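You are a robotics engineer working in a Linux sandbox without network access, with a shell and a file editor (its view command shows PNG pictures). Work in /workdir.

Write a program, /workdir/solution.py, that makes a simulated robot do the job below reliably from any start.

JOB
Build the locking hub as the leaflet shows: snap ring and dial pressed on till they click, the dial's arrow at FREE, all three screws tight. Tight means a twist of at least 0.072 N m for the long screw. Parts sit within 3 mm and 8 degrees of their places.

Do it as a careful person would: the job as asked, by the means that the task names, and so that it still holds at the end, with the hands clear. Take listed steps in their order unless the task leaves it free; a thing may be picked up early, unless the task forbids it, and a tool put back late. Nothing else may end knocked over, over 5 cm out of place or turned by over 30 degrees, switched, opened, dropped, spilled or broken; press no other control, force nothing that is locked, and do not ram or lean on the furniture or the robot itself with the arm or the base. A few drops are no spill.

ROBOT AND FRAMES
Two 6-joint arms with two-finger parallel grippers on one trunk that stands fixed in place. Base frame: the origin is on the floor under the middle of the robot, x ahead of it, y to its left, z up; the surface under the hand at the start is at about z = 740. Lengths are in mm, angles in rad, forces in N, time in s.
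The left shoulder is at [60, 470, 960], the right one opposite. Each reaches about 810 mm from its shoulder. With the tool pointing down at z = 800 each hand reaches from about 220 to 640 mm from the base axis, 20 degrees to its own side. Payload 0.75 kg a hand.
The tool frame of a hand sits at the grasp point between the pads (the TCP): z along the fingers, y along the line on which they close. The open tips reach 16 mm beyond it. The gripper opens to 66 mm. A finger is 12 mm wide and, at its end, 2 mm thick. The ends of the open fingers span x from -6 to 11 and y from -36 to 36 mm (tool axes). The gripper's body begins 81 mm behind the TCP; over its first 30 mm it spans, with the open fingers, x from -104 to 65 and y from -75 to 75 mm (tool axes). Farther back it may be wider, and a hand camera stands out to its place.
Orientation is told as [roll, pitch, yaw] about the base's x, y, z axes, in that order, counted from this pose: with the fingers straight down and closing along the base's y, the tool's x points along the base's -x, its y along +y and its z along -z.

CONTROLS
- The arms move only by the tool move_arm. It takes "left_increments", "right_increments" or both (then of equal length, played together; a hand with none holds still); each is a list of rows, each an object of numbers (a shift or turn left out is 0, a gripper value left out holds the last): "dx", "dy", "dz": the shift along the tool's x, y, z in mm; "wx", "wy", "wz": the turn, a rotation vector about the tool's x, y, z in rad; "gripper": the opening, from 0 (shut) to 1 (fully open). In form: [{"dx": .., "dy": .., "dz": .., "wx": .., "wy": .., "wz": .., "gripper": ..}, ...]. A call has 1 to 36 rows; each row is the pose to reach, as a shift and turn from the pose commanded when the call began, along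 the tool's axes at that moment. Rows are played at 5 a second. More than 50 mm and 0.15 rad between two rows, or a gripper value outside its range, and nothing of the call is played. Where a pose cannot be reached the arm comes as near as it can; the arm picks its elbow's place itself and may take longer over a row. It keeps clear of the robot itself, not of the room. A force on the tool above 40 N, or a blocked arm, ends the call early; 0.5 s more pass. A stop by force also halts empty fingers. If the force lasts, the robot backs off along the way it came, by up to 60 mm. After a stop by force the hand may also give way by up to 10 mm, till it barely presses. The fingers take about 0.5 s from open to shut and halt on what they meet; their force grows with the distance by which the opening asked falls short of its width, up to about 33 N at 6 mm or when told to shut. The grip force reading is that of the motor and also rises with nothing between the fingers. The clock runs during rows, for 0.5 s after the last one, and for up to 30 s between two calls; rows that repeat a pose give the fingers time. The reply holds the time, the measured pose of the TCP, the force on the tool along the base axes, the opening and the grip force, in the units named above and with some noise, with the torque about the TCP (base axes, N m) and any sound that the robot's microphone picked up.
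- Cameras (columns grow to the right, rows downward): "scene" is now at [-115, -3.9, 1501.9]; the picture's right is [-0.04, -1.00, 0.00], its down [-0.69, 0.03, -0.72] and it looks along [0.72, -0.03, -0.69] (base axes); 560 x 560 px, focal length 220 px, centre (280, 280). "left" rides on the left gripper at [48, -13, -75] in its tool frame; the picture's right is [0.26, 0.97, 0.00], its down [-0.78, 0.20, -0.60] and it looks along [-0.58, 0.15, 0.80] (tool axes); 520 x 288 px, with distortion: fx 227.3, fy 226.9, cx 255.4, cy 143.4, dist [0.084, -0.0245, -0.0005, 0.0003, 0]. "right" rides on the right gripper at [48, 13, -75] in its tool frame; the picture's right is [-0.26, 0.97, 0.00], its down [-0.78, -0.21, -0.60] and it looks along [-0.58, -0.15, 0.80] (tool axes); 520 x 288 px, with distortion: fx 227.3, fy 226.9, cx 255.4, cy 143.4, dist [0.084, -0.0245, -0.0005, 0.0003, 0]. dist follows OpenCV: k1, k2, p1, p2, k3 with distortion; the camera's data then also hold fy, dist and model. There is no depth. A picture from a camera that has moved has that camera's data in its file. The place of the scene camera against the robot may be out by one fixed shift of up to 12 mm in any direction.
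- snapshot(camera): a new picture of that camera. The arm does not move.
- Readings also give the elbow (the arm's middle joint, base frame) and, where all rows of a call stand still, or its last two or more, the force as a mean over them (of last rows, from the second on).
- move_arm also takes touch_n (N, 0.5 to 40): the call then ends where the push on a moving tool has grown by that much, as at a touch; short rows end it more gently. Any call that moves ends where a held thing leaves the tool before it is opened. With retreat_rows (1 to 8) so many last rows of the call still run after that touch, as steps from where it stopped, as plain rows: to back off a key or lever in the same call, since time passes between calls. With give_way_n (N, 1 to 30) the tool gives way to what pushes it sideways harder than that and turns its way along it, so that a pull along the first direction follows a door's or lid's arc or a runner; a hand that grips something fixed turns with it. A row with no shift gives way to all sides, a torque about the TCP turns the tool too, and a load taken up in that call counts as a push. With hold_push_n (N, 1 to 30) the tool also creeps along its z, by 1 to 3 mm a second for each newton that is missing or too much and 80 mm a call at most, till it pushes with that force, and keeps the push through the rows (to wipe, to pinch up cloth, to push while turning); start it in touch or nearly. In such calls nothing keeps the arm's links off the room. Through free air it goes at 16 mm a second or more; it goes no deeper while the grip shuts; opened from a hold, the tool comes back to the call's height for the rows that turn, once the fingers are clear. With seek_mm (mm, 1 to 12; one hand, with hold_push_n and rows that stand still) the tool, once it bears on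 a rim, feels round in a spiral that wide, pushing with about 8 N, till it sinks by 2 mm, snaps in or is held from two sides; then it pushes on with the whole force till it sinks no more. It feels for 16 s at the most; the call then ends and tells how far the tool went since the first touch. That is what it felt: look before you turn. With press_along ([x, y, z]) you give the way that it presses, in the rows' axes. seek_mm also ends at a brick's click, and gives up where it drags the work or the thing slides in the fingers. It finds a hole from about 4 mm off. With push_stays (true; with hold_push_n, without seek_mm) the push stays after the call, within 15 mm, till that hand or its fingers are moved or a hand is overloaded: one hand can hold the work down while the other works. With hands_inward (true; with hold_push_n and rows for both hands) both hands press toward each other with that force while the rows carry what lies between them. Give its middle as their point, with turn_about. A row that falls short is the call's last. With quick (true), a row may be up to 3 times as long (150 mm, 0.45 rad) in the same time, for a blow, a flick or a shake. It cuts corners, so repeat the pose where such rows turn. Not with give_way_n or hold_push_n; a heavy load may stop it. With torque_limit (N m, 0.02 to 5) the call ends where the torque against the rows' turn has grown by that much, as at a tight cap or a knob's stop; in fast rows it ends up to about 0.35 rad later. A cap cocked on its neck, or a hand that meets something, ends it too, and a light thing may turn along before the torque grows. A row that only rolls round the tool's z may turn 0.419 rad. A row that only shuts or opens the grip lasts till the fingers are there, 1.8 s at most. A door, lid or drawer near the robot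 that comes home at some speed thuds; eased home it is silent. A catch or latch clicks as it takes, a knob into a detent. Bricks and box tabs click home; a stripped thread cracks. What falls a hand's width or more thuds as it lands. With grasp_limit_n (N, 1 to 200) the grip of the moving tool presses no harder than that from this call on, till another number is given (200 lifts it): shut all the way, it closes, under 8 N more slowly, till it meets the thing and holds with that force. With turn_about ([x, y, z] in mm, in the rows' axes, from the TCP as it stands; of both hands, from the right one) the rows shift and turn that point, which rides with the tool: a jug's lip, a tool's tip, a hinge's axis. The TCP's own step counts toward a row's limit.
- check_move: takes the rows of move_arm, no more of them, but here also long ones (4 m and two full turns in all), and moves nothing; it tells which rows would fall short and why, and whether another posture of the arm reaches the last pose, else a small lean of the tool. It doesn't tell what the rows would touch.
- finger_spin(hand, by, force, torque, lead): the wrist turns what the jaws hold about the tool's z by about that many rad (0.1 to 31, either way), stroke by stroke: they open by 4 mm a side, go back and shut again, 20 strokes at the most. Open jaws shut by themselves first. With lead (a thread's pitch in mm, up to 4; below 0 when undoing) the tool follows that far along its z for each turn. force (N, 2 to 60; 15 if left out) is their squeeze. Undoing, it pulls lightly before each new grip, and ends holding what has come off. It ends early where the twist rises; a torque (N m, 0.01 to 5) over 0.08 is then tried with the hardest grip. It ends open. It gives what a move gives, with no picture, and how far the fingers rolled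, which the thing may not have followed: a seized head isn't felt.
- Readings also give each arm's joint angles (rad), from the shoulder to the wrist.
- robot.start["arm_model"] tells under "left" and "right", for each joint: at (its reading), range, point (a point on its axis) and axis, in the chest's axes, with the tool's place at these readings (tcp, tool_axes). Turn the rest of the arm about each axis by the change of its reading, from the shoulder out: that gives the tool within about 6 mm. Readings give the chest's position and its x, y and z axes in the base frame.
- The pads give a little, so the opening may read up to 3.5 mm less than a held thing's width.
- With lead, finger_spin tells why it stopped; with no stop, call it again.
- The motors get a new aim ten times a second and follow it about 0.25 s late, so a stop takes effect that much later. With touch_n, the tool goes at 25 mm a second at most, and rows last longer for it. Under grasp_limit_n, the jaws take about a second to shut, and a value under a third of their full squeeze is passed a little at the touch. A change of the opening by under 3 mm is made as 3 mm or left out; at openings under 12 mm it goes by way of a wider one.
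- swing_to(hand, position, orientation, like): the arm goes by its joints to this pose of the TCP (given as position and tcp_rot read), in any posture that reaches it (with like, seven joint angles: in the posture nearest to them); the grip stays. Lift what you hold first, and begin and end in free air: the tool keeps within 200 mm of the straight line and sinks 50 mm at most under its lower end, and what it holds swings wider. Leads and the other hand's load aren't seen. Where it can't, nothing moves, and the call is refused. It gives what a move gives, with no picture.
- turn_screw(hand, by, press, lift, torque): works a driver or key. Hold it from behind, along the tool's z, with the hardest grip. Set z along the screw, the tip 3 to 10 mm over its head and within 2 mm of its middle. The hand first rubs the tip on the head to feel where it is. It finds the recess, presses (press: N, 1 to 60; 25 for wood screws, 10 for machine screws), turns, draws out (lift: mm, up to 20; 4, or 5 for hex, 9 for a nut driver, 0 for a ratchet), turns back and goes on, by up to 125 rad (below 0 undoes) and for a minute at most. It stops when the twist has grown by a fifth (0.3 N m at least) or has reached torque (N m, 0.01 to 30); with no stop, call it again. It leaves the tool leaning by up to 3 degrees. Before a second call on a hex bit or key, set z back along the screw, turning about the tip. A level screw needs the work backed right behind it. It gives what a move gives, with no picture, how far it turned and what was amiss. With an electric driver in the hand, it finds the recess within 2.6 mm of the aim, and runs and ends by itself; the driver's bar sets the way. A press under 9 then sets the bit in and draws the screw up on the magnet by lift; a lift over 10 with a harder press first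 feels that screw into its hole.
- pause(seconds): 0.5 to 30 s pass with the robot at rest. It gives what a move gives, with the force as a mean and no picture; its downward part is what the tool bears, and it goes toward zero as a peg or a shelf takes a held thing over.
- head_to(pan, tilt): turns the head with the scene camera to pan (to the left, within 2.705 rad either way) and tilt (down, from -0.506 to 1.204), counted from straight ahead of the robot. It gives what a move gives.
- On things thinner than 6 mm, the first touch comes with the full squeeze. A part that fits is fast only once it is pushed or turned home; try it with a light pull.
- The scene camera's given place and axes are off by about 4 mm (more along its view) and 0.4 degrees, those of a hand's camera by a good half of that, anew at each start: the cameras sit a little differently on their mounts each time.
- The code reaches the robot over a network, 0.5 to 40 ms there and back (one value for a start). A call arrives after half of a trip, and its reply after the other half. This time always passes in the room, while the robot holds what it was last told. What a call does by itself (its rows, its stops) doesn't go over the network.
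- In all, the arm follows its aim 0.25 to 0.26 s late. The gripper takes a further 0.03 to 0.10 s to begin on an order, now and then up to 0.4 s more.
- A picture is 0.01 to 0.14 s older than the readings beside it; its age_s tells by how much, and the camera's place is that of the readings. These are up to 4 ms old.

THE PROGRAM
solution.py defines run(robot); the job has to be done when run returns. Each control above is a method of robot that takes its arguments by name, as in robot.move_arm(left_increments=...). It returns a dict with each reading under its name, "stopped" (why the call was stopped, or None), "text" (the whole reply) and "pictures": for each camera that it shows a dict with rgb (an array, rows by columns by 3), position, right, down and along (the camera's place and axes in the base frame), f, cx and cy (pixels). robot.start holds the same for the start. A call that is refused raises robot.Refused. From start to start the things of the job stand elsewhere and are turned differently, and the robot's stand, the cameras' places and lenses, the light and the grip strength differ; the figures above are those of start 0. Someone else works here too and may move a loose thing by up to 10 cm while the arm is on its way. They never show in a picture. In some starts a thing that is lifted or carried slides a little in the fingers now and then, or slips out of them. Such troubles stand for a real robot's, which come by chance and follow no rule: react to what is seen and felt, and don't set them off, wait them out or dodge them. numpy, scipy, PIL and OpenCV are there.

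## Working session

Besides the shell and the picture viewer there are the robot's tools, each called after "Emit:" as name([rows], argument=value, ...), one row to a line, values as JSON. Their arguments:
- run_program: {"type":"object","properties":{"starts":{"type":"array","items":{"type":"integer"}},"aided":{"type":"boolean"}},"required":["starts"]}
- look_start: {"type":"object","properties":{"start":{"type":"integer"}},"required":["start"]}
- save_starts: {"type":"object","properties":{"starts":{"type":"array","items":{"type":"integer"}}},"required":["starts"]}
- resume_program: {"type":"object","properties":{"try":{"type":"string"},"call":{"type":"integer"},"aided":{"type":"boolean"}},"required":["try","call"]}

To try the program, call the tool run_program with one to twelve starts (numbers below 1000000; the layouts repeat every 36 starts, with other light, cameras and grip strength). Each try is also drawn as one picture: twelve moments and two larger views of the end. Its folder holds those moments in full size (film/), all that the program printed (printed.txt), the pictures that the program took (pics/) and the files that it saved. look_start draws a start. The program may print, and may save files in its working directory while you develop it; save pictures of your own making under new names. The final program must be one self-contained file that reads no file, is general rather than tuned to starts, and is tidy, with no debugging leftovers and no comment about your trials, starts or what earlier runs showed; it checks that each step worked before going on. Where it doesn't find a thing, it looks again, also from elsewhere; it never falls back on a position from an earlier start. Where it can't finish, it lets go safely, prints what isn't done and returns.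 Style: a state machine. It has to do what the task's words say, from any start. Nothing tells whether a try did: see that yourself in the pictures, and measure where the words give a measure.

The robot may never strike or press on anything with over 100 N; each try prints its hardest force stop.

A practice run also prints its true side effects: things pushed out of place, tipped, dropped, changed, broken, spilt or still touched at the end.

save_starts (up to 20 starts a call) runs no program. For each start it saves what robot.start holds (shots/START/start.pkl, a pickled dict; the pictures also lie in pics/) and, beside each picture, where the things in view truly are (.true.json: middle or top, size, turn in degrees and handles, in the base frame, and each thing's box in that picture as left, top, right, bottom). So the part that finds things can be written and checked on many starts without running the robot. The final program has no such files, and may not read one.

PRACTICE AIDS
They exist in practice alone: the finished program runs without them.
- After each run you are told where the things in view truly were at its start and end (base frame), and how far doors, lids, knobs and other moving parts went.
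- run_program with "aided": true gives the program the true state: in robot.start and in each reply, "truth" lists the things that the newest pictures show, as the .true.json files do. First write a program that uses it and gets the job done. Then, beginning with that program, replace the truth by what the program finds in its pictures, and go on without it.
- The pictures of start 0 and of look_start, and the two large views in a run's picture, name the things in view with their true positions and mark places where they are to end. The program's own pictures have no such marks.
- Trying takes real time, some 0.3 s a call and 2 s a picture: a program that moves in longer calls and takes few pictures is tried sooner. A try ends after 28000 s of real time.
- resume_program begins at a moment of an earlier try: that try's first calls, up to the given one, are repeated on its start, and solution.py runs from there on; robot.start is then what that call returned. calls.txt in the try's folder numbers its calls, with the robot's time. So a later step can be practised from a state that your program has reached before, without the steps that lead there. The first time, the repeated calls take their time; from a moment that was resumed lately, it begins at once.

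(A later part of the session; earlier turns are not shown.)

```bash
cd /workdir; cat src/k_job.py
```

```text
# ---------------------------------------------------------------- the job

IN_HAND = np.array([2.5, 0.5, 2.5, 0.02, 0.1, 0.04])
AT_HUB = np.array([1.5, 1.5, 1.2, 0.006, 0.006, 0.006])
STILL = np.array([0.4, 0.4, 0.4, 0.002, 0.002, 0.002])
IN_PLACE = np.array([0.8, 0.8, 0.6, 0.008, 0.008, 0.02])
SLIDES = [(0, 0, 0), (0, 0, 0.12), (0, 0, -0.12), (0, 0, 0.24), (0, 0, -0.24), (-1.5, 3, 0), (1.5, -3, 0)]
WIDE_SLIDES = list(product((-4, 0, 4), (-5, 0, 5), (-0.5, -0.33, -0.16, 0, 0.16, 0.33, 0.5)))
SWIVELS = list(product((-4, 4), (-4, 4), (-1.0, -0.85, -0.68, 0.68, 0.85, 1.0)))
NUDGES = np.array([(-0.5, 0, 0), (-1.5, 0.6, 0), (-1.5, -0.6, 0), (0.3, 0, 0), (-2.3, 0, 0), (-0.7, 1.2, 0), (-0.7, -1.2, 0)])
COVER_PUSHES = [(0, 0, -8.0), (-4.0, 0, -9.0), (-3.0, -2.5, -9.0), (-3.0, 2.5, -9.0), (3.0, 0, -9.0)]
BODY_TOP = 34.0
TWISTS = (0.14, 0.08)
DRIVER_PUSH = 9.0
PATIENCE = 14


class Job(Survey):
    """The state machine. Each state is a method that returns the next one.

    part: what is being worked on. move: how it is taken next. attempt: the move that last brought it to the hub.
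    screw: the one that the driver is set on. cover_lifted: the cover has risen, and the screws that are in must draw it down.
    """

    def __init__(self, robot):
        super().__init__(robot)
        self.part, self.move, self.attempt, self.screw = None, None, None, None
        self.post, self.driver_rest, self.cover_lifted = np.zeros(3), None, False

    def slack_screws(self):
        return [part for part in self.parts if part.shape is SCREW and not part.tight]

    def progress(self):
        self.setbacks, self.attempt = 0, None
        mark_point(self, 'c%d%s' % (len(self.fitted), 't' * (3 - len(self.slack_screws()))))

    # -- measuring

    def in_hand(self, arm, pictures, things=(), doubts=(), hiding=()):
        """Fits the held part, with whatever else is given; the first picture is from the holding hand."""
        part, grip, fits = arm.held.part, arm.tool @ pose(PINCH), []
        if not arm.holds():
            raise Trouble("the %s has left the fingers" % part.name)
        part.pose = arm.tool @ arm.held.pose
        doubts = {**dict(doubts), part: doubt(IN_HAND, part, grip) + doubt([0, 0, 0, 0, 0, 0.05])}
        for slides in (SLIDES, WIDE_SLIDES + SWIVELS * (part is self.driver)):
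            starts = [grip @ twist([x, 0, z, 0, turn, 0]) @ inv(grip) @ part.pose for x, z, turn in slides]
            fits += [Fit([*things, part], pictures, doubts, starts={part: start}, riding={part: pictures[0]}, hiding=hiding)
                     for start in starts]
            fit = max(fits, key=lambda fit: fit.score(part) + fit.score())
            if fit.score(part) > 0.5:
                break
        held = keep_turn(part, arm.mount @ fit.between(pictures[0], part), arm.held.pose)
        say('  hand pics', [p.index for p in pictures], 'part', np.array([fit.score(part, p) for p in pictures]), 'hub', np.array([[fit.score(t, p) for p in pictures] for t in things]).ravel(), 'w', arm.width, 'slid', np.round(untwist(inv(arm.held.pose) @ held) * DEG, 1))
        note(fit)
        arm.held.pose, part.pose = held if fit.score(part) > UNSEEN else arm.held.pose, None
        return fit

    def take_bearings(self, arm):
        """Sets an arm's belief of its place by a look at the hub; tells whether the hub was seen."""
        other = arm.partner
        place = other.tool @ other.held.pose if other.held else self.part.pose
        hiding = [] if place is None else [Thing(self.part.shape, place)] * (self.part not in self.fitted)
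        camera = self.locate(arm, arm.look(other), arm.q, 14, [6, 6, 6, 0.03, 0.03, 0.03], hiding)
        if camera is not None:
            self.calibrate()
            arm.set_trim(camera @ inv(arm.tool @ arm.mount))
        return camera is not None

    def watch(self, arm, target, unlike=None):
        """Takes the other hand to where it can watch this one at work on a point."""
        eye = arm.partner
        for _ in range(3):
            self.travel(eye, self.posts(arm, target, unlike), OPENING)
            if self.take_bearings(eye):
                self.post = eye.tool[:3, 3]
                return
            unlike = apply(eye.tool, eye.mount[:3, 3])
        raise Trouble("the hub is not seen from the side")

    def watched(self, arm):
        return norm(arm.partner.tool[:3, 3] - self.post) < 15.0

    def stereo(self, arm, earlier=()):
        """Pictures of the hub from both hands, what it is known by, the doubts about all these, and the rest of it."""
        pictures, (marks, rest) = [arm.look(), *earlier, arm.partner.look(arm)], self.landmarks()
        doubts = {mark: doubt(IN_PLACE) for mark in marks if mark.shape in (CAM, COVER)}
        doubts.update({picture: doubt(STILL if k else AT_HUB, picture, self.base.pose) for k, picture in enumerate(pictures)})
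        return pictures, marks, doubts, rest

    def adopt(self, arm, fit, pictures, marks):
        """Takes over what a fit tells of the cameras' places and of the parts on the hub."""
        for hand, picture in ((arm, pictures[0]), (arm.partner, pictures[-1])):
            hand.set_trim(fit.poses[picture] @ inv(picture.pose) @ hand.trim)
        for mark in marks:
            if fit.score(mark) > SEEN:
                mark.pose = fit.poses[mark]

    def sight(self, arm, earlier=()):
        """Measures the held part against the hub; tells how well it shows in all, and from the side."""
        pictures, marks, doubts, rest = self.stereo(arm, earlier)
        fit = self.in_hand(arm, pictures, marks, doubts, rest)
        self.adopt(arm, fit, pictures, marks)
        say('    off', np.round(self.offset(arm.tool @ arm.held.pose, 0) * DEG, 1), 'cams', *[np.round(untwist(inv(self.base.pose) @ fit.poses[p] @ inv(p.pose) @ self.base.pose) * DEG, 1) for p in pictures], truth_of(self, self.part, arm.tool @ arm.held.pose))
        return fit.score(self.part), fit.score(self.part, pictures[-1])

    def first_sight(self, arm):
        """Measures the held part over its mate: from a second side too, if the first one does not tell enough."""
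        target = self.goal(self.part, self.part.entry)[:3, 3]
        self.watch(arm, target)
        if self.part is self.driver or min(self.sight(arm)) < FAINT:
            earlier = arm.partner.look(arm)
            self.watch(arm, target, earlier.pose[:3, 3])
            if self.sight(arm, [earlier])[0] < UNSEEN:
                raise Trouble("the %s is not seen in the fingers" % self.part.name)

    def offset(self, T, height):
        """How far a pose of the part is from the one over its mate at this height."""
        return untwist(inv(self.goal(self.part, height, self.move.turn) @ self.part.nose) @ T @ self.part.nose)

    # -- handling

    def holding_at(self, T):
        """The tool's pose that gives the held part this pose, or comes as near to that as the reach allows."""
        arm, held = self.move.arm, self.move.arm.held
        pivot = rot_log((held.pose @ self.move.grip)[:3, :3])
        noses = [pose(held.nose(), rot_exp(-share * pivot) @ held.pose[:3, :3]) for share in np.linspace(0, 1, 9)]
        poses = [arm.leant(T @ held.part.nose @ inv(nose), held.nose(), held.part.give) for nose in noses]
        return next((S for S in poses if arm.slack(S) > -20), poses[0])

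    def aim(self, height):
        """The tool's pose with the held part over its mate, at a height over the flange."""
        return self.holding_at(self.goal(self.part, height, self.move.turn))

    def overlap(self):
        """How much deeper than planned the fingers hold the part."""
        return max(self.part.low - tips_height(inv(self.move.arm.held.pose)), 0)

    def lower(self, aside=(0, 0, 0)):
        """Lowers the held part on its mate as far as the fingers can follow it; tells its height over the flange."""
        arm, part = self.move.arm, self.part
        T = shifted(self.aim(part.entry), np.array(aside) - UP * part.entry)
        return arm.sink(T, arm.held.nose(), part.free + self.overlap(), part.push)

    def enter(self):
        """Sets the held part on its mate till the pictures show it lined up and in; tells its height over the flange."""
        arm, part = self.move.arm, self.part
        depth, short = min(4.5, part.entry - part.free), 4.0 if part.rod else 3.0
        self.first_sight(arm)
        for k, nudge in enumerate(min(depth / 2, 1) * NUDGES):
            entry = part.entry + self.overlap() * (part.shape is COVER)
            T, point = shifted(self.aim(entry), rot_z(arm.azimuth(arm.tool[:3, 3])) @ nudge), arm.held.nose()
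            way = arm.approach(T, point, 0.55, short)
            arm.follow([way(height) for height in np.linspace(short, -depth - 0.5, 5)[1:]], free=False)
            say('    stroke', arm.miss(T, point) @ rot_z(arm.azimuth(arm.tool[:3, 3])))
            arm.sink(T, point, 1.5 - depth, 3.0)
            seen, _ = self.sight(arm)
            off = self.offset(arm.tool @ arm.held.pose, 0)
            play = 3.5 if part.rod and off[2] < entry - 2.5 else part.play + 0.12 * k
            if seen > UNSEEN and norm(off[:2]) < play and norm(off[3:5]) < part.sway:
                height = self.lower() if part.shape is PIN else off[2]
                if height < entry - depth + 2.7 or part is self.driver:
                    return height
        raise Trouble("the %s does not go in" % part.name)

    def let_go(self, arm):
        """Opens the fingers round the held part, and takes the hand off it."""
        part = arm.held.part
        arm.relax()
        part.pose, arm.held = arm.tool @ arm.held.pose, None
        arm.grip(min(arm.width + 6, OPENING), 3)
        arm.rise(part.hull(part.pose)[:, 2].max() - tips_height(arm.tool) + 14)

    def leave(self):
        """Lets the part go at the place on the table that it was brought to."""
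        place = self.move.place
        self.let_go(self.move.arm)
        self.part.pose = pose([*self.part.pose[:2, 3], place[2, 3]], place[:3, :3])
        self.setbacks += 0.5

    # -- states: getting ready

    def prepare(self):
        """Measures the cameras and the arms, and finds everything."""
        for arm in self.arms:
            if not arm.learn_camera():
                self.overlook(arm, 260, 330)
                arm.learn_camera()
        first = self.find_base()
        for arm in (first, first.partner):
            self.gauge(arm, FAR_VIEWS, 25.0)
        self.survey()
        for arm in self.arms:
            self.gauge(arm, NEAR_VIEWS)
        mark_point(self, 'c0')
        return self.choose

    def search(self):
        """Looks for what is missing: on the table, and then on the hub if it has been there."""
        self.survey()
        if self.part.pose is not None:
            return self.plan
        self.setbacks += 2
        return self.inspect if self.attempt else self.choose

    def choose(self):
        """Takes up the next step of the leaflet."""
        self.part = next((part for part in self.parts if part not in self.fitted), None)
        if self.part is None or self.setbacks > PATIENCE:
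            return self.finish
        unturned = [screw for screw in self.slack_screws() if screw in self.fitted and screw.owed > 0]
        if self.cover_lifted and unturned:
            self.part = unturned[0]
            return self.run_down
        if self.part.shape is DIAL and self.slack_screws():
            self.part = next((screw for screw in self.slack_screws() if screw.cross is None), self.driver)
            if self.part is not self.driver:
                return self.run_down if self.part.owed > 0 else self.study
        if self.part.pose is None:
            return self.search
        if self.part is self.driver and self.driver.cross is None:
            return self.study
        on_hub = self.attempt and norm((self.part.pose - self.goal(self.part, 0))[:2, 3]) < 12 and not lying(self.part.pose)
        return self.inspect if on_hub else self.plan

    # -- states: taking a part

    def plan(self):
        """Chooses the hand and the grip."""
        part = self.part
        for arm in self.arms:
            arm.set_trim(np.eye(4))
        part.pose = self.grounded(part)
        part.low = part.lowest if self.in_store(part, part.pose) else max(part.lowest, 0.8)
        if part.shape is SCREW:
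            part.mate = COVER
        if part is self.driver:
            self.move = self.driver_grip(self.slack_screws())
        elif lying(part.pose):
            ends = [part.pose, part.pose @ pose([0, 0, part.height], rot_x(np.pi))][:1 + (part.shape is PIN)]
            self.move, part.pose = max(((self.raising(part, T), T) for T in ends), key=lambda pair: pair[0].worth)
        else:
            self.move = self.route(part)
            if self.move.worth < -1 and part.shape is PIN:
                self.move = self.tight_route(part)
        loose = part.pose[2, 3] < FLANGE - 5 and part is not self.driver and not self.in_store(part, part.pose)
        if self.move.worth < -1 and loose:
            self.move = self.shoving(part)
        if self.move.worth < -1:
            self.doubt_place(part)
            raise Trouble("no hand can take the " + part.name)
        say('PLAN', part.name, self.move.arm.side, 'worth %.2f' % self.move.worth, 'at', np.round(part.pose[:3, 3]), 'tilt %.2f' % tilt_of(part.pose), 'lean %.2f' % np.arccos(-self.move.grip[2, 2]), 'heading', round(np.degrees(heading_of(part.pose @ self.move.grip))), 'turn', round(np.degrees(self.move.turn)), None if self.move.place is None else self.move.place[:2, 3], self.move.dragged, 'SHOVE' * (self.move.shift is not None), 't', round(REC.t))
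        return self.close_in

    def way_up(self):
        """The direction from which the fingers come to the part."""
        return self.part.pose[:3, 2] if self.part.leans(self.part.pose) else UP

    def close_in(self):
        """Measures the part from beside it and from just over it."""
        part, arm, grip = self.part, self.move.arm, self.move.grip
        self.use(arm)
        self.travel(arm, self.vantage(arm, part, (part.pose @ grip)[:3, :3]), OPENING)
        first, clutter, before = arm.look(), [Clutter(self.blocks(part))], part.pose
        sigmas = IN_HOLDER if part is self.driver else LEANING if part.leans(before) else RESTING
        score, found = spot(part.shape, [first], [before], 18, sigmas, part.period * (part.cross is None), hiding=clutter)
        if score < SEEN and not part.rod:
            hull = part.hull(before)
            leaning = spot_leaning(part, first, np.r_[hull.mean(0)[:2], hull[:, 2].min()], 14, clutter)
            score, found = leaning if leaning[0] > SEEN else (score, found)
        say('  first pic', first.index, 'score %.2f' % score, np.round(untwist(inv(part.pose) @ keep_turn(part, found, part.pose)) * DEG, 1), truth_of(self, part, found))
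        note_pose(first, part.shape, found)
        if score < FAINT:
            self.doubt_place(part, gone=True)
            raise Trouble("the %s is not where it was" % part.name)
< truncated lines 278-458 >
...rt on the hub still needs."""
        part = self.part
        off = self.offset(part.pose, part.seat)
        pressed_home = self.move.arm.heard or part.shape is PIN and part.presses > 1
        centred = norm(off[:2]) < part.play + 1.5 and norm(off[3:5]) < 0.15
        lined_up = centred and abs(off[5]) < (0.1 if part.shape is not DIAL else 0.125 if pressed_home else 0.07)
        seated = lined_up and off[2] < (16.0 if part.shape is SCREW else 4.5 if pressed_home else 2.5)
        if seated and (pressed_home or not part.force or part.presses > 3):
            if part.shape not in (CAM, COVER, DIAL):
                part.pose = self.goal(part, part.seat, self.move.turn)
            self.fitted.append(part)
            part.fitting = self.move
            self.progress()
            return self.choose
        self.setbacks += 0.5
        say('  JUDGE not seated', np.round(off * DEG, 1))
        if self.setbacks > PATIENCE:
            return self.finish
        if lined_up and part.force and part.pose[2, 3] < FLANGE + part.entry - 3 * (part.shape is SNAP_RING):
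            return self.press
        if part.shape is COVER and norm(off[:2]) < 7:
            return self.align if centred else self.coax
        return self.coax if part.sway > 0.2 and norm(off[:2]) < 7 and part.coaxed < 3 else self.plan

    def coax(self):
        """Draws a ring or the cover, which hangs on its mate, toward its high side with the shut fingertips."""
        arm, part, R = self.move.arm, self.part, self.move.axes
        centre, tip = apply(part.pose, [0, 0, part.height]), fingertip(R)
        way = unit(((self.goal(part, 0) - part.pose @ part.nose)[:3, 3] - 20 * part.pose[:3, 2]) * [1, 1, 0])
        T = pose([*centre[:2], max(centre[2], FLANGE + 33)] - R @ tip, R)
        self.travel(arm, shifted(T, UP * 16), 0.0)
        arm.approach(T, tip, 0.8)
        for place in (T, shifted(T, way * (part.shape.tubes[0, 3] + 3.0))):
            arm.line(shifted(place, UP * arm.miss(place, tip)[2]), 2.0, free=False)
            arm.sink(place, tip, -12.0, 3.0)
            arm.relax()
        arm.rise(22)
        part.coaxed += 1
        return self.inspect

    def align(self):
        """Turns the cover by a screw hole, with a corner of the shut fingertips, till it drops over the clutch ring's lugs."""
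        arm, cover = self.move.arm, self.part
        error, (hole, R) = self.offset(cover.pose, cover.seat)[5], self.cover_handle(arm, cover)
        tip, turn = fingertip(R), np.clip(-error - 0.03 * np.sign(error), -0.5, 0.5)
        T = pose(apply(cover.pose, hole) - R @ tip, R)
        self.travel(arm, shifted(T, UP * 16), 0.0)
        arm.approach(T, tip, 0.7)
        arm.sink(T, tip, -10.0, 3.0)
        say('ALIGN error %.1f' % np.degrees(error), 'hole', hole, 'heading %.0f lean %.2f' % (np.degrees(heading_of(T)), np.arccos(-R[2, 2])), 'miss', arm.miss(T, tip))
        arm.draw(T, tip, rot_z(yaw_of(cover.pose)) @ (rot_z(turn) @ hole - hole), 4.0)
        arm.relax()
        arm.rise(22)
        return self.inspect

    def press(self):
        """Presses the part home with the fingertips."""
        arm, part, R = self.move.arm, self.part, self.move.axes
        tip = fingertip(R)
        T = pose(apply(part.pose, [0, 0, part.height]) - R @ tip, R)
        self.travel(arm, shifted(T, UP * 16), 20.0 if part.shape is SNAP_RING else 0.0)
        way = arm.approach(T, tip, 0.6)
        arm.follow([way(height) for height in (1.5, 0, -1.5)], free=False)
        for force in np.linspace(8, part.force, 6):
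            stopped = arm.press(shifted(T, UP * (arm.miss(T, tip)[2] - 1.0)), tip, -UP * force, rows=2)
            say('    poke %.0f' % force, arm.miss(T, tip) @ rot_z(arm.azimuth(T[:3, 3])), 'F', np.round(arm.force @ rot_z(arm.azimuth(T[:3, 3]))), extra(arm.reply)[:80])
            if arm.heard or stopped:
                break
        part.presses += 1
        self.setbacks += 0.5
        arm.relax()
        arm.rise(20)
        return self.inspect

    # -- states: the screws

    def run_down(self):
        """Runs a screw down with the fingers, stroke by stroke, just over the height at which they feel the cover."""
        screw = self.part
        arm, poses = self.finger_stroke(screw)
        if len(poses) < 6:
            raise Trouble("no hand can turn the screw")
        head, poses = apply(inv(poses[0]) @ screw.pose, [0, 0, 62]), poses[::2]
        self.use(arm)
        self.travel(arm, shifted(poses[len(poses) // 2], UP * 30), OPENING)
        self.take_bearings(arm)
        arm.follow([arm.joints(shifted(T, UP * 22)) for T in poses[len(poses) // 2::-1]], FINGER_GAP)
        way = arm.approach(poses[0], head, 1.0, 12.0, 20.0)
        arm.follow([way(height) for height in (9, 6, 3)], free=False, grasp_limit_n=200)
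        floor = min(arm.sink(poses[0], head, -3.0, 6.0), 4.0)
        say('    floor %.1f' % floor)
        arm.relax()
        before, slips, lift = screw.owed, 0, 0.0
        while screw.owed > 0 and slips < 6:
            level = shifted(poses, UP * (floor + 1.0 + 0.05 * max(screw.owed - 12.0, 0)))
            start, stroke = heading_of(arm.tool), [arm.joints(shifted(T, UP * lift)) for T in level]
            m0 = arm.miss(level[0], head)
            stopped = arm.follow([stroke[0], *stroke], 0.0, free=False)
            held, slipped = 6.2 < arm.width < 10.2 and not stopped, "left the tool" in (stopped or "")
            screw.owed -= max(wrap(start - heading_of(arm.tool)), 0.2) * (held or slipped)
            screw.owed *= not (slipped and screw.owed < 4.0)
            slips += 0 if held else 1 if slipped else 6
            say('    turn owed %.1f' % screw.owed, 'm0', np.round(m0, 1), 'm1', np.round(arm.miss(level[-1], head), 1), 'w', arm.width, 'F', np.round(arm.force), 'lift %.1f' % lift, 'real %.0f' % (_time.time() - _t0))
            arm.follow([stroke[-1]] * 2 + stroke[::-1] * (slips < 6), FINGER_GAP, free=False)
            lift = np.clip(lift - 0.5 * arm.miss(level[0], head)[2], -2.0, 3.0)
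        arm.rise(25)
        arm.look(); say('   ', truth_of(self, screw, screw.pose))
        mark_point(self, 'r%d' % self.parts.index(screw))
        if screw.owed <= 0 and not screw.tries:
            self.progress()
        if screw.owed <= 0 or screw.owed < before - 1.0:
            return self.choose
        screw.missed += 1
        if screw.missed == 2 and screw.owed == FULL_RUN:
            self.fitted.remove(screw)
            self.attempt, screw.dropped = screw.fitting, True
            return self.inspect
        raise Trouble("the fingers do not get hold of the screw")

    def study(self):
        """Looks down on a screw, or on the driver in its holder, to see how its cross is turned."""
        part = self.part
        top = apply(part.pose, [0, 0, part.height])
        views = {arm: self.views_down(arm, top) for arm in self.arms}
        arm = min(views, key=lambda arm: min((cost for cost, _ in views[arm]), default=np.inf))
        self.use(arm)
        arm.set_trim(np.eye(4))
        self.travel(arm, ranked(views[arm]), OPENING)
        if part is self.driver:
            picture = arm.look()
            score, found = spot(DRIVER, [picture], [part.pose], 12, IN_HOLDER * [1, 1, 1, 1, 1, 5], part.period)
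            note_pose(picture, DRIVER, found)
            clear, cross = score > UNSEEN, yaw_of(found)
            say('STUDY driver pic', picture.index, 'score %.2f' % score, 'change %.0f' % np.degrees(wrap(cross - yaw_of(part.pose), part.period)), 'cross %.0f' % np.degrees(cross), 'cost %.2f' % min(c for c, _ in views[arm]))
            part.pose = part.pose @ pose(R=rot_z(clear * wrap(cross - yaw_of(part.pose), part.period)))
        else:
            self.take_bearings(arm)
            picture = arm.look()
            score, cross = cross_in(picture, top)
            note_pose(picture, SCREW, part.pose)
            say('STUDY', self.parts.index(part), arm.side, 'pic', picture.index, 'score %.2f' % score, 'cross %.0f' % np.degrees(cross), 'cost %.2f' % min(c for c, _ in views[arm]), truth_of(self, part, part.pose))
            clear, cross = score > SEEN, cross + self.chance.normal(0, 0.07 * max(part.tries - 2, 0))
        if clear or self.setbacks > 2:
            part.cross = cross
        self.setbacks += not clear
        return self.choose

    def next_screw(self):
        """Chooses the screw that suits the grip on the driver best; if none does, the driver is put back."""
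        arm = self.move.arm
        odds = [(screw.prospect(self.driver_arc(arm, screw))[0], screw) for screw in self.slack_screws() if screw.cross is not None]
        say('  odds', [(self.parts.index(s), round(o, 2)) for o, s in odds], 'pivot %.2f' % norm(rot_log((arm.held.pose @ self.move.grip)[:3, :3])))
        best, self.screw = best_of(odds)
        return self.tighten if best > 0.08 and tilt_of(arm.held.pose @ self.move.grip) < 0.3 else self.stow

    def tighten(self):
        """Sets the driver on the screw a little short of the recess's turn, and sweeps it round."""
        arm, driver, screw = self.move.arm, self.driver, self.screw
        self.move.turn = yaw_of(screw.prospect(self.driver_arc(arm, screw))[1]) - yaw_of(self.base.pose)
        driver.home, screw.tries = screw.home, screw.tries + 1
        turns = yaw_of(self.driver_arc(arm, screw))
        mark_point(self, 'd%d_%d' % (self.parts.index(screw), screw.tries))
        say('TIGHTEN', self.parts.index(screw), 'arc', round(np.degrees(SWING_STEP * len(turns))), 'from', round(np.degrees(turns[0])), 'start', round(np.degrees(self.move.turn + yaw_of(self.base.pose))), 'cross', round(np.degrees(screw.cross)), truth_of(self, screw, screw.pose))
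        if screw.tries % 2 == 0:
            screw.cross, screw.owed = None, 4 * np.pi * (screw.tries % 6 == 0)
        self.travel(arm, self.aim(driver.entry + 13))
        screw.tight = self.enter() < driver.entry + 2.5 and self.twist()
        arm.relax()
        arm.rise(18)
        self.use(arm)
        self.in_hand(arm, [arm.look()]); say('   tight', screw.tight, truth_of(self, screw, screw.pose))
        if screw.tight:
            self.progress()
        return self.next_screw

    def twist(self):
        """Sweeps the driver round under a push; tells whether the twist rose to its limit, twice at the same turn."""
        arm, driver, stops = self.move.arm, self.driver, []
        self.park(arm.partner)
        tip, places = arm.held.pose[:3, 3], self.driver_arc(arm, self.screw)
        height = min(arm.sink(self.aim(driver.entry), tip, -2.5, 6.0), 0.5)
        poses, turns = shifted(places @ inv(arm.held.pose), UP * (height - 0.7)), yaw_of(places)
        while len(stops) < 8 and len(poses):
            here = yaw_of(arm.tool @ arm.held.pose)
            ahead = poses[abs(wrap(turns - here)).argmin():][:36]
            arm.press(ahead[0], tip, -UP * DRIVER_PUSH, rows=2)
            stopped = arm.sweep(ahead[1:], tip, -UP * DRIVER_PUSH, torque_limit=TWISTS[len(stops) % 2])
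            stops.append(yaw_of(arm.tool @ arm.held.pose))
            say('    swept from %.0f to %.0f of %.0f' % (np.degrees(here), np.degrees(stops[-1]), np.degrees(turns[-1])), 'tip', np.round(apply(inv(self.goal(driver, 0)) @ arm.tool, tip), 1), 'h %.1f' % (apply(ahead[0], tip)[2] - FLANGE), 'tq', arm.reply[arm.side + '_ft_torque'], 'F', np.round(arm.force), 'w', arm.width)
            if "torque" not in (stopped or ""):
                break
            if len(stops) > 1 and abs(wrap(stops[-1] - stops[-2])) < 0.35:
                return True
        return False

    def stow(self):
        """Puts the driver back in its holder."""
        arm, (q, held) = self.move.arm, self.driver_rest
        self.use(arm)
        arm.set_trim(np.eye(4))
        rest = arm.true_pose(q) @ held
        self.travel(arm, self.holding_at(shifted(rest, UP * 54)))
        for k in range(12):
            self.in_hand(arm, [arm.look()])
            T, tip = self.holding_at(shifted(rest, polar(1.4 * k ** 0.5, 2.4 * k))), arm.held.pose[:3, 3]
            arm.approach(shifted(T, UP * 39), tip, 0.8)
            if arm.sink(T, tip, 2.0, 3.0) < 12.0:
                self.let_go(arm)
                arm.look(); say('   stowed', truth_of(self, self.driver, self.driver.pose))
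                return self.choose
        raise Trouble("the driver does not go into its holder")

    # -- states: setbacks, and the end

    def recover(self):
        """Frees the hands after a setback. A part that is still held is tried again or put down."""
        for arm in self.arms:
            arm.grip(None)
            if not arm.holds():
                if arm.held:
                    place = self.goal(self.part, self.part.entry)
                    over_hub = self.attempt is self.move and norm((arm.tool @ arm.held.pose - place)[:2, 3]) < 20
                    self.part.pose, self.part.dropped, arm.held = place if over_hub else None, True, None
                arm.grip(min(arm.width + 8, OPENING))
            arm.unwind()
            if arm.tool[2, 3] < 900:
                arm.line(arm.raised(arm.tool, arm.tool[2, 3] + 35), 6.0)
        holding = any(arm.held for arm in self.arms)
        if self.setbacks > PATIENCE + 3 * holding:
            return self.finish
        if not self.floors:
            return self.prepare
        if not holding:
            if self.setbacks % 4 >= 3:
                self.survey()
            return self.choose
        if self.part is self.driver:
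            return self.stow
        if self.part.shape is SCREW:
            self.part.mate = COVER
            return self.insert
        way_down = self.way_down(self.move.arm, inv(self.move.arm.held.pose) if self.part.rod else self.move.grip)
        if self.move.place is None and (way_down.worth < 0 or self.part.rod and self.setbacks < 3):
            return self.insert
        self.move = way_down if way_down.worth >= 0 else self.move
        return self.set_down

    def finish(self):
        """Lets go of what is still held, on whatever is under it, and takes the hands away."""
        for arm in self.arms:
            if arm.held:
                arm.sink(arm.tool, PINCH, TABLE - arm.tool[2, 3], 3.0)
                self.let_go(arm)
            self.park(arm)
        return None

    def report(self):
        undone = ["the %s is not fitted" % part.name for part in self.parts if part not in self.fitted]
        undone += ["a screw is not tight" for screw in self.slack_screws() if screw in self.fitted]
        print("Not done: %s." % "; ".join(undone) if undone else "The hub is built.")


def run(robot):
    job = Job(robot)
    state = job.prepare
    while state:
        try:
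            state = state()
        except (Trouble, robot.Refused, np.linalg.LinAlgError) as trouble:
            print("Setback: %s." % trouble)
            job.setbacks += 1
            state = job.recover if job.setbacks < PATIENCE + 8 else None
    job.report()
```

```bash
cd /workdir; sed -n 275,462p src/k_job.py
```

```text
        if score < FAINT:
            self.doubt_place(part, gone=True)
            raise Trouble("the %s is not where it was" % part.name)
        part.pose = keep_turn(part, found, before)
        change = untwist(inv(before) @ part.pose)
        if norm(change[3:]) > 0.2 or norm(change[:2]) > 10:
            self.setbacks += 1
            return self.plan if self.setbacks <= PATIENCE else self.finish
        T, up = part.pose @ grip, self.way_up()
        self.travel(arm, shifted(T, up * ((part.hull(part.pose) @ up).max() - (apply(T, PAD) @ up).min() + 16)))
        second, ray = arm.look(), unit(part.pose[:3, 3] - first.pose[:3, 3])
        doubts = {part: doubt(sigmas * [0.7, 0.7, 1, 1, 1, 0.6], part, pose(part.pose[:3, 3])),
                  first: doubt(STILL, first, part.pose)}
        starts = [{part: shifted(part.pose, ray * depth)} for depth in np.arange(-16, 17, 4)]
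        starts += [{part: S, first: S @ inv(part.pose) @ first.pose}
                   for S in peaks(part.shape, second, [part.pose], 9, 2, clutter) if not part.rod]
        fit = max((Fit([part], [first, second], doubts, (6, 4, 2), start, hiding=clutter) for start in starts),
                  key=lambda fit: fit.score(first) + fit.score(second))
        say('  second pic', second.index, 'score', np.array([fit.score(first), fit.score(second)]), np.round(untwist(inv(part.pose) @ fit.poses[part]) * DEG, 1), fit.poses[part][:3, 3])
        note(fit)
        if min(fit.score(first), fit.score(second)) < UNSEEN or fit.score() < FAINT:
            self.doubt_place(part)
            raise Trouble("the two views of the %s do not agree" % part.name)
        part.pose = keep_turn(part, fit.poses[part], part.pose)
        return self.pick if self.move.shift is None else self.shove

    def shove(self):
        """Moves a part with the shut fingertips to where a hand can take it: from its side, or the cover by a screw hole."""
        part, arm, shift = self.part, self.move.arm, self.move.shift
        T, way = part.pose @ self.move.grip, unit(shift)
        self.travel(arm, shifted(T, UP * 20), 0.0)
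        if part.shape is COVER:
            tip = fingertip(T[:3, :3])
            arm.approach(T, tip, 0.7, 5.0)
            arm.sink(T, tip, -8.0, 3.0)
            say('TOW miss', arm.miss(T, tip), 'shift', shift)
            arm.draw(T, tip, shift, 4.0)
            part.pose = towed(part.pose, apply(self.move.grip, tip), arm.miss(T, tip))
            arm.relax()
        else:
            arm.line(T, 5.0)
            arm.line(shifted(T, shift), 5.0, free=False)
            part.pose = shifted(part.pose, way * max(way @ arm.miss(T, PINCH) - SHOVE_GAP, 0))
            arm.line(shifted(arm.tool, -SHOVE_GAP * way), 4.0)
        arm.rise(30)
        self.setbacks += 1
        return self.choose

    def pick(self):
        """Takes the part and lifts it."""
        part, arm, grip = self.part, self.move.arm, self.move.grip
        T, flat, dragged = part.pose @ grip, lying(part.pose), self.move.dragged
        bearing = COVER_PUSHES if part.shape is COVER else [(0, 0, -4.0)] * bool(flat or part.low > part.lowest)
        span = 5.0 if flat and part.shape is SCREW else part.span
        arm.grip(part.opening, 1)
        way = arm.approach(T, PINCH, 0.8 if part.shape is COVER else 1.2, 8.0, 18.0, self.way_up())
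        arm.follow([way(height) for height in (6, 4, 2, 0)], free=not bearing)
        for force in bearing:
            arm.press(shifted(T, UP * (arm.miss(T, PINCH)[2] - 1.0)), PINCH, rot_z(heading_of(T)) @ force, rows=2)
            say('  miss', force, arm.miss(T, PINCH))
            if arm.miss(T, PINCH)[2] < 0.3:
                break
        if not bearing: say('  miss', arm.miss(T, PINCH))
        if arm.grip(0, grasp_limit_n=10.0 if dragged else part.squeeze):
            arm.grip(0)
        if bearing and not dragged:
            arm.relax()
        say('  width', arm.width, 'force', arm.squeeze)
        shallow = part.shape is COVER and arm.width < 39.6 and not dragged
        if abs(arm.width - span + 1.0) > np.clip(0.22 * span, 1.7, 3.5) + 2.5 * dragged or arm.squeeze < 4.0 or shallow:
            self.doubt_place(part)
            raise Trouble("the fingers missed the " + part.name)
        held = inv(arm.tool) @ part.pose
        held[1, 3] -= apply(held @ grip, PINCH)[1]
        lift, arm.held, part.pose = self.lift(part), Hold(part, held, arm.width), None
        part.leads, part.dropped = [], False
        if dragged:
            return self.drag
        if part is self.driver:
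            self.driver_rest, part.cross, self.setbacks = (arm.q, held), None, self.setbacks + 1
        arm.rise(lift)
        self.in_hand(arm, [arm.look()])
        return self.next_screw if part is self.driver else self.insert if self.move.place is None else self.set_down

    def drag(self):
        """Draws the part over the table to where it can be lifted."""
        arm = self.move.arm
        T = self.move.place @ inv(arm.held.pose)
        path = arm.line_path(arm.tool, shifted(T, UP * (arm.tool[2, 3] - 1.0 - T[2, 3])), 6.0)
        poses = np.array([arm.tool, *map(arm.true_pose, path)])
        arm.sweep(poses[1:first_of(arm.slack(poses) < min(arm.slack(arm.tool), 0) - 4.0)], PINCH, -UP * 4.0)
        self.move.place = pose(self.move.place[:3, 3], rot_z(yaw_of(arm.tool @ arm.held.pose)))
        self.leave()
        return self.choose

    def set_down(self):
        """Puts the part on the table, to be taken anew."""
        arm, place = self.move.arm, self.move.place
        self.use(arm)
        arm.set_trim(np.eye(4))
        self.travel(arm, self.holding_at(shifted(place, UP * 18)))
        self.in_hand(arm, [arm.look()])
        arm.sink(self.holding_at(place), arm.held.pose[:3, 3], -8.0, 3.0)
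        self.leave()
        return self.choose

    # -- states: fitting a part

    def insert(self):
        """Enters the held part and lowers it."""
        arm, part = self.move.arm, self.part
        mark_point(self, 'h%d' % len(self.fitted))
        part.presses, part.coaxed, arm.heard, self.attempt = 0, 0, False, self.move
        self.move.axes = (self.goal(part, 0, self.move.turn) @ self.move.grip)[:3, :3]
        self.travel(arm, self.aim(part.entry + 13))
        self.enter()
        if part.shape is SCREW:
            return self.feed
        if part.free < part.entry and part.shape is not PIN:
            self.lower()
        mark_point(self, 'i%d' % len(self.fitted))
        self.let_go(arm)
        return self.inspect

    def feed(self):
        """Takes a screw on through the body, drawing the cover's hole over the body's on the way."""
        arm, screw = self.move.arm, self.part
        arm.sink(self.aim(0), arm.held.pose[:3, 3], BODY_TOP + 10, 3.0)
        screw.mate = BASE
        for k in range(8):
            aside = polar(0.45 * k ** 0.5, 2.4 * k)
            arm.line(shifted(self.aim(BODY_TOP + 8), aside), 1.5, free=False)
            self.sight(arm)
            arm.line(shifted(self.aim(BODY_TOP + 3), aside), 1.5, free=False)
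            if self.lower(aside) < BODY_TOP - 5:
                self.let_go(arm)
                return self.inspect
        raise Trouble("the screw does not find the body's hole")

    def inspect(self):
        """Measures how the part sits on the hub."""
        self.move = self.attempt
        arm, part = self.move.arm, self.part
        home = self.goal(part, part.seat, self.move.turn)
        top, part.pose = apply(home, [0, 0, part.height]), home if part.pose is None else part.pose
        if not self.watched(arm):
            self.use(arm)
        self.travel(arm, watch_pose(arm, self.move.axes, top, 140 + part.radius, self.blocks()), OPENING)
        if not self.watched(arm):
            self.watch(arm, top)
        pictures, marks, doubts, rest = self.stereo(arm)
        part.pose = home
        doubts[part] = doubt([2, 2, 12, 0.1, 0.1, 0.1])
        level = [shifted(home, UP * z) for z in np.arange(0, min(part.entry - part.seat, 40) + 3, 3.0)]
        hanging = [level[max(len(level) - k, 0)] @ pose(R=R) for R in TILTS[:8] for k in (2, 4) if not part.rod]

        def best_fit(starts):
            return max((Fit([*marks, part], pictures, doubts, starts={part: start}, hiding=rest) for start in starts),
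                       key=lambda fit: fit.score(part) + fit.score())

        def settled(starts):
            fit = best_fit(starts)
            turns = np.arange(0, 2 * np.pi, 0.2) if part.shape in (COVER, DIAL) else []
            return best_fit(fit.poses[part] @ pose(R=rot_z(turn)) for turn in turns) if len(turns) else fit

        fit = settled(level + hanging)
        if fit.score(part) < FAINT and not part.rod:
            _, part.pose = spot_leaning(part, pictures[0], home[:3, 3], 40)
            ray = unit(part.pose[:3, 3] - pictures[0].pose[:3, 3])
            astray = settled(shifted(part.pose, ray * depth) for depth in np.arange(-32, 17, 4))
            fit = astray if astray.score(part) > FAINT else fit
        note(fit)
        self.adopt(arm, fit, pictures, marks)
        say('  inspect pics', [p.index for p in pictures], 'part', np.array([fit.score(part, p) for p in pictures]), 'hub', np.array([[fit.score(t, p) for p in pictures] for t in marks]).ravel(), 'off', np.round(untwist(inv(home) @ keep_turn(part, fit.poses[part], home)) * DEG, 1), truth_of(self, part, home))
        seen = min(fit.score(part, picture) for picture in pictures) > FAINT if part.dropped else fit.score(part) > UNSEEN
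        part.pose = keep_turn(part, fit.poses[part], home) if seen else None
        self.cover_lifted = part.shape is SCREW and fit.score(marks[-1]) < FAINT
        mark_point(self, 'n%d' % len(self.fitted))
        if part.pose is None:
            raise Trouble("the %s is not seen on the hub" % part.name)
        return self.judge

    def judge(self):
        """Decides what the part on the hub still needs."""
        part = self.part
        off = self.offset(part.pose, part.seat)
        pressed_home = self.move.arm.heard or part.shape is PIN and part.presses > 1
        centred = norm(off[:2]) < part.play + 1.5 and norm(off[3:5]) < 0.15
```

```bash
cd /workdir; sed -n 1,235p src/h_work.py
```

```text
# ---------------------------------------------------------------- the bench

OFFSET_DOUBT = np.array([0.03, 0.015, 0.02, 0.035, 0.04, 0.035, 8.0, 8.0, 5.0])
SIGHTING_DOUBT = [0.25, 0.25, 0.3, 0.003, 0.003, 0.002]
SURE, SEEN, FAINT, UNSEEN = 0.72, 0.55, 0.44, 0.33
ROOM = 22.0
TRUNK = block(np.eye(4), 886.0, half=(166, 800))
TABLE_TOP = block(pose([500, 0, 0]), TABLE, half=(900, 900))
HEAD_ROOM = block(pose([500, 0, 0]), 840.0, half=(900, 900))
FINGER_GAP = 17.0
OVER_COVER = 55.0
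SHOVE_STEP, SHOVE_GAP = 4.0, 8.0


def keep_turn(part, T, like):
    """Of the poses in which a part looks just as at T, the one that is turned most like another."""
    turn = yaw_of(inv(T) @ like)
    return T @ pose(R=rot_z(turn - wrap(turn, part.period) if part.period else turn))


def towed(T, point, shift):
    """Where a round part that stands on its rim ends up when a point of it is drawn by a level shift."""
    for _ in range(8):
        side = np.cross(UP, T[:3, :3] @ point) / 45.0
        step = np.linalg.solve(np.eye(3) + np.outer(side, side), shift * [1, 1, 0] / 8)
        T = pose(T[:3, 3] + step, rot_z(side @ step / 45.0) @ T[:3, :3])
    return T


class Hold:
    """A part in a hand, with its pose in the tool's frame."""

    def __init__(self, part, pose, width):
        self.part, self.pose, self.width = part, pose, width

    def nose(self):
        return (self.pose @ self.part.nose)[:3, 3]


class Move:
    """How a part is taken next, and where to: to a place on the table, or, with none, to the hub at some turn.

    With a `shift`, it is not taken, but shoved by that much.
    """

    def __init__(self, worth, arm, grip, turn=0.0, place=None, dragged=False, shift=None):
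        self.worth, self.arm, self.grip, self.turn, self.place, self.dragged = worth, arm, grip, turn, place, dragged
        self.shift, self.axes = shift, None


NO_MOVE = Move(-9.0, None, None)


def best_move(moves):
    return max(moves, key=lambda move: move.worth, default=NO_MOVE)


class Bench:
    """What is known of the bench and of the arms' errors, and the ways that the hands can take over it."""

    def __init__(self, robot):
        left, right = self.arms = [Arm(robot, "left"), Arm(robot, "right")]
        left.partner, right.partner = right, left
        self.parts, self.driver, self.fitted = list_parts(), make_driver(), []
        self.base, self.sightings = Thing(BASE, None), []
        self.floors, self.holders, self.tall = [], {}, [HEAD_ROOM]
        self.tabletop, self.margin = None, None
        self.setbacks, self.chance = 0, np.random.default_rng(0)

    def loose(self):
        return [part for part in (*self.parts, self.driver) if part not in self.fitted]

    def whim(self, shape=()):
        """Something to add to the worth of choices, so that after a setback another one gets its turn."""
        return self.chance.normal(0, min(0.06 * self.setbacks, 0.25), shape)

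    # -- room

    def outline(self, part, shrink=0.0):
        hull = part.hull(part.pose)
        middle = hull.mean(0)
        if lying(part.pose):
            along = rot_z(np.arctan2(part.pose[1, 2], part.pose[0, 2]))
            return block(pose(middle, along), hull[:, 2].max(), half=(part.height / 2, part.radius))
        return block(pose(middle), hull[:, 2].max() - shrink, np.hypot(*(hull - middle)[:, :2].T).max() - shrink)

    def surroundings(self, without=None):
        """All that the hands have to keep clear of, but for the hub."""
        loose = [part for part in self.loose() if part is not without and part.pose is not None]
        return [TABLE_TOP, TRUNK, *self.floors, *self.holders.values(), *self.tall, *map(self.outline, loose)]

    def hub(self, shrink=0.0):
        """The hub as far as it is built."""
        if self.base.pose is None:
            return []
        T = self.base.pose
        blocks = [block(T, FLANGE - 18, half=(59, 71)), block(T, FLANGE - shrink, 48), block(T, FLANGE + 33 - shrink, 9)]
        for part in self.fitted:
            steps = [block(part.pose, part.pose[2, 3] + top + 0.5 - shrink, radius) for *_, radius, _, _, top in CAM.tubes]
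            blocks += steps if part.shape is CAM else [self.outline(part, shrink)]
        return blocks

    def blocks(self, without=None):
        return self.surroundings(without) + self.hub()

    def grounds(self):
        """What a part could rest on."""
        plate = block(self.base.pose, FLANGE - 22, half=(59, 71))
        return np.array([TABLE_TOP, *self.floors, plate, block(self.base.pose, FLANGE, 48)])

    def grounded(self, part):
        """A part's pose, moved onto what it rests on if it was measured a little over or under that."""
        hull, grounds = part.hull(part.pose), self.grounds()
        lowest = hull[hull[:, 2].argmin()]
        place = lowest if part.leans(part.pose) else hull.mean(0)
        rises = grounds[gaps(np.r_[place[:2], TABLE - 1], grounds) < 0, 6] - lowest[2]
        rise = min(rises[rises > rises.max() - 7], key=abs)
        return shifted(part.pose, UP * rise) if -7 < rise < 10 and part is not self.driver else part.pose

    def routes(self, arm, T, opening):
        """Paths to a pose: those with room enough, from the lowest on, and at last the roomiest."""
        points, blocks = bulk(arm, opening or 0.0), self.blocks(arm.held and arm.held.part)

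        def room(poses):
            return np.minimum(clearance(poses, points, blocks), apart(poses, points, arm.partner) - 10.0).min()

        tight, routes = min(ROOM, room(np.array([arm.tool, T])) + 5.0), []
        for detour, levels in (([], (0, *range(810, 1021, 30))), ([arm.rest], (0, 900, 990))):
            for level in levels:
                stops = [arm.raised(arm.tool, level), *detour, arm.raised(T, level)]
                across = [q for a, b in zip(stops, stops[1:]) for q in arm.joint_path(arm.joints(a), arm.joints(b))]
                path = arm.line_path(arm.tool, stops[0], 25.0) + across + arm.line_path(stops[-1], T, 20.0)
                routes.append((min(room(np.array([arm.true_pose(q) for q in across])), ROOM if level or detour else tight), path))
                if routes[-1][0] >= ROOM:
                    yield path
                    if level > 880:
                        break
        yield max(routes, key=lambda route: route[0])[1]

    def travel(self, arm, goals, opening=None):
        """Takes a hand, over everything on the way, to a pose or to the first of some poses that it can get to."""
        blocks, first = self.blocks(arm.held and arm.held.part), None
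        if not len(goals):
            raise Trouble("there is no room for the hand")
        for T in np.reshape(goals, (-1, 4, 4))[:10]:
            narrow = arm.held or clearance(T, bulk(arm, opening or 0.0), blocks) < ROOM - 5.0
            near = arm.raised(T, T[2, 3] + 20.0) if narrow else T
            paths = self.routes(arm, near, opening)
            first = first or (T, narrow, next(self.routes(arm, near, opening)))
            path = next(filter(arm.can_follow, paths), None)
            if path:
                break
        else:
            T, narrow, path = first
            say('  NO CHECKED WAY')
        stopped = arm.follow(path, opening)
        if stopped == OUT_OF_REACH or narrow and not stopped:
            stopped = norm(arm.miss(T, PINCH)) > 60.0 or arm.line(T, 8.0)
        if stopped and (stopped != OUT_OF_REACH or norm(arm.miss(T, PINCH)) > 12.0):
            raise Trouble("the hand was stopped on its way")
        return T

    def park(self, arm):
        self.travel(arm, arm.rest)

    def use(self, arm):
        """Clears the other hand out of this one's way."""
        other = arm.partner
        if other.tool[1, 3] * -other.sign < 370 or other.tool[2, 3] < 940:
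            self.park(other)

    # -- the hub, and the arms' errors

    def landmarks(self):
        """What the hub is known by in a picture, and the rest of it."""
        marks = [part for part in self.fitted if part.shape in (BODY, CLUTCH, CAM, COVER)]
        return [self.base, *marks], [part for part in self.fitted if part not in marks]

    def locate(self, arm, picture, q, span, sigmas, hiding=()):
        """Finds the hub in a picture taken with joints q, and takes that into the estimate of the arms' errors."""
        marks, rest = self.landmarks()
        doubts = {picture: doubt(sigmas, picture, self.base.pose)}
        found = peaks(BASE, picture, [self.base.pose], span, 4, self.fitted)
        starts = [self.base.pose @ inv(T) @ picture.pose for T in found]
        fit = max((Fit(marks, [picture], doubts, (8, 5, 3, 2), {picture: start}, hiding=[*rest, *hiding])
                   for start in starts), key=Fit.score)
        say('  hub', arm.side, 'pic', picture.index, 'score %.2f' % fit.score(), untwist(inv(self.base.pose) @ picture.pose @ inv(fit.poses[picture]) @ self.base.pose) * DEG)
        note(fit)
        if fit.score() < SEEN:
            return None
        picture.pose = fit.poses[picture]
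        covariance = 0.3 * fit.covariance(picture) + doubt(SIGHTING_DOUBT, picture, self.base.pose)
        self.sightings.append((arm, q, inv(picture.pose) @ self.base.pose, np.linalg.inv(np.linalg.cholesky(covariance))))
        return picture.pose

    def calibrate(self, base_doubt=1e-3):
        """Finds the arms' errors, and the base's place if that is in doubt, from all sightings of the hub."""
        base = np.r_[self.base.pose[:2, 3], yaw_of(self.base.pose)]
        scale, believed = np.r_[OFFSET_DOUBT, OFFSET_DOUBT, base_doubt * np.array([1, 1, 0.01])], np.r_[np.zeros(18), base]

        def misses(x):
            self.base.pose = pose([x[18], x[19], FLANGE], rot_z(x[20]))
            for arm, offsets in zip(self.arms, (x[:9], x[9:18])):
                arm.offsets, arm.trim = offsets, np.eye(4)
            world = inv(self.base.pose)
            return np.concatenate([(x - believed) / scale] + [weight @ untwist(seen @ world @ arm.true_pose(q) @ arm.mount)
                                                              for arm, q, seen, weight in self.sightings])

        start = np.r_[self.arms[0].offsets, self.arms[1].offsets, base]
        left = misses(least_squares(misses, start, x_scale=scale, loss="soft_l1", f_scale=2.0, max_nfev=12).x)
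        say('  calibrated', len(self.sightings), 'rms %.2f' % np.sqrt((left[21:] ** 2).mean()), *[arm.offsets * np.r_[[100] * 6, 1, 1, 1] for arm in self.arms], self.base.pose[:2, 3])
        for arm in self.arms:
            arm.set_trim(np.eye(4))

    # -- plans

    def free_spots(self, part, dragged):
        """Free places on the table that a part can be carried or dragged to: the roomiest near a few handy points."""
        grid, blocks = self.tabletop, self.blocks(part)[1:]
        room = np.minimum(gaps(grid, blocks).min(1), self.margin - 25.0) - part.radius
        wishes = self.base.pose[:3, 3] * [1, 0, 1] + [[-150, y, 0] for y in (0, 90, -90, 220, -220, 380, -380)]
        merits = [np.minimum(room, 45) - 0.3 * np.linalg.norm(grid - wish, axis=1) - 1e6 * (room < 14) for wish in wishes]
        if dragged:
            way = part.pose[:3, 3] + np.linspace(0, 1, 24)[:, None, None] * (grid - part.pose[:3, 3])
            rooms = gaps(way, blocks).min(2) - part.radius
            barred = (rooms.min(0) < np.minimum(rooms[0] - 1.0, 7.0)) | (room < 10)
            merits = [np.minimum(room, 25) - np.linalg.norm(grid - arm.shoulder, axis=1) - 1e6 * barred
                      - cost * np.linalg.norm(grid - part.pose[:3, 3], axis=1) for arm in self.arms for cost in (0.2, 0.5, 0.7)]
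        return [pose(grid[k]) for k in sorted({int(merit.argmax()) for merit in merits if merit.max() > -1e5})]

    def comfort(self, part, poses, lift, opening):
        """For each arm, how comfortable these poses are for the hand that takes a part."""
        outside, hub = self.surroundings(part), self.hub(1.5)
```

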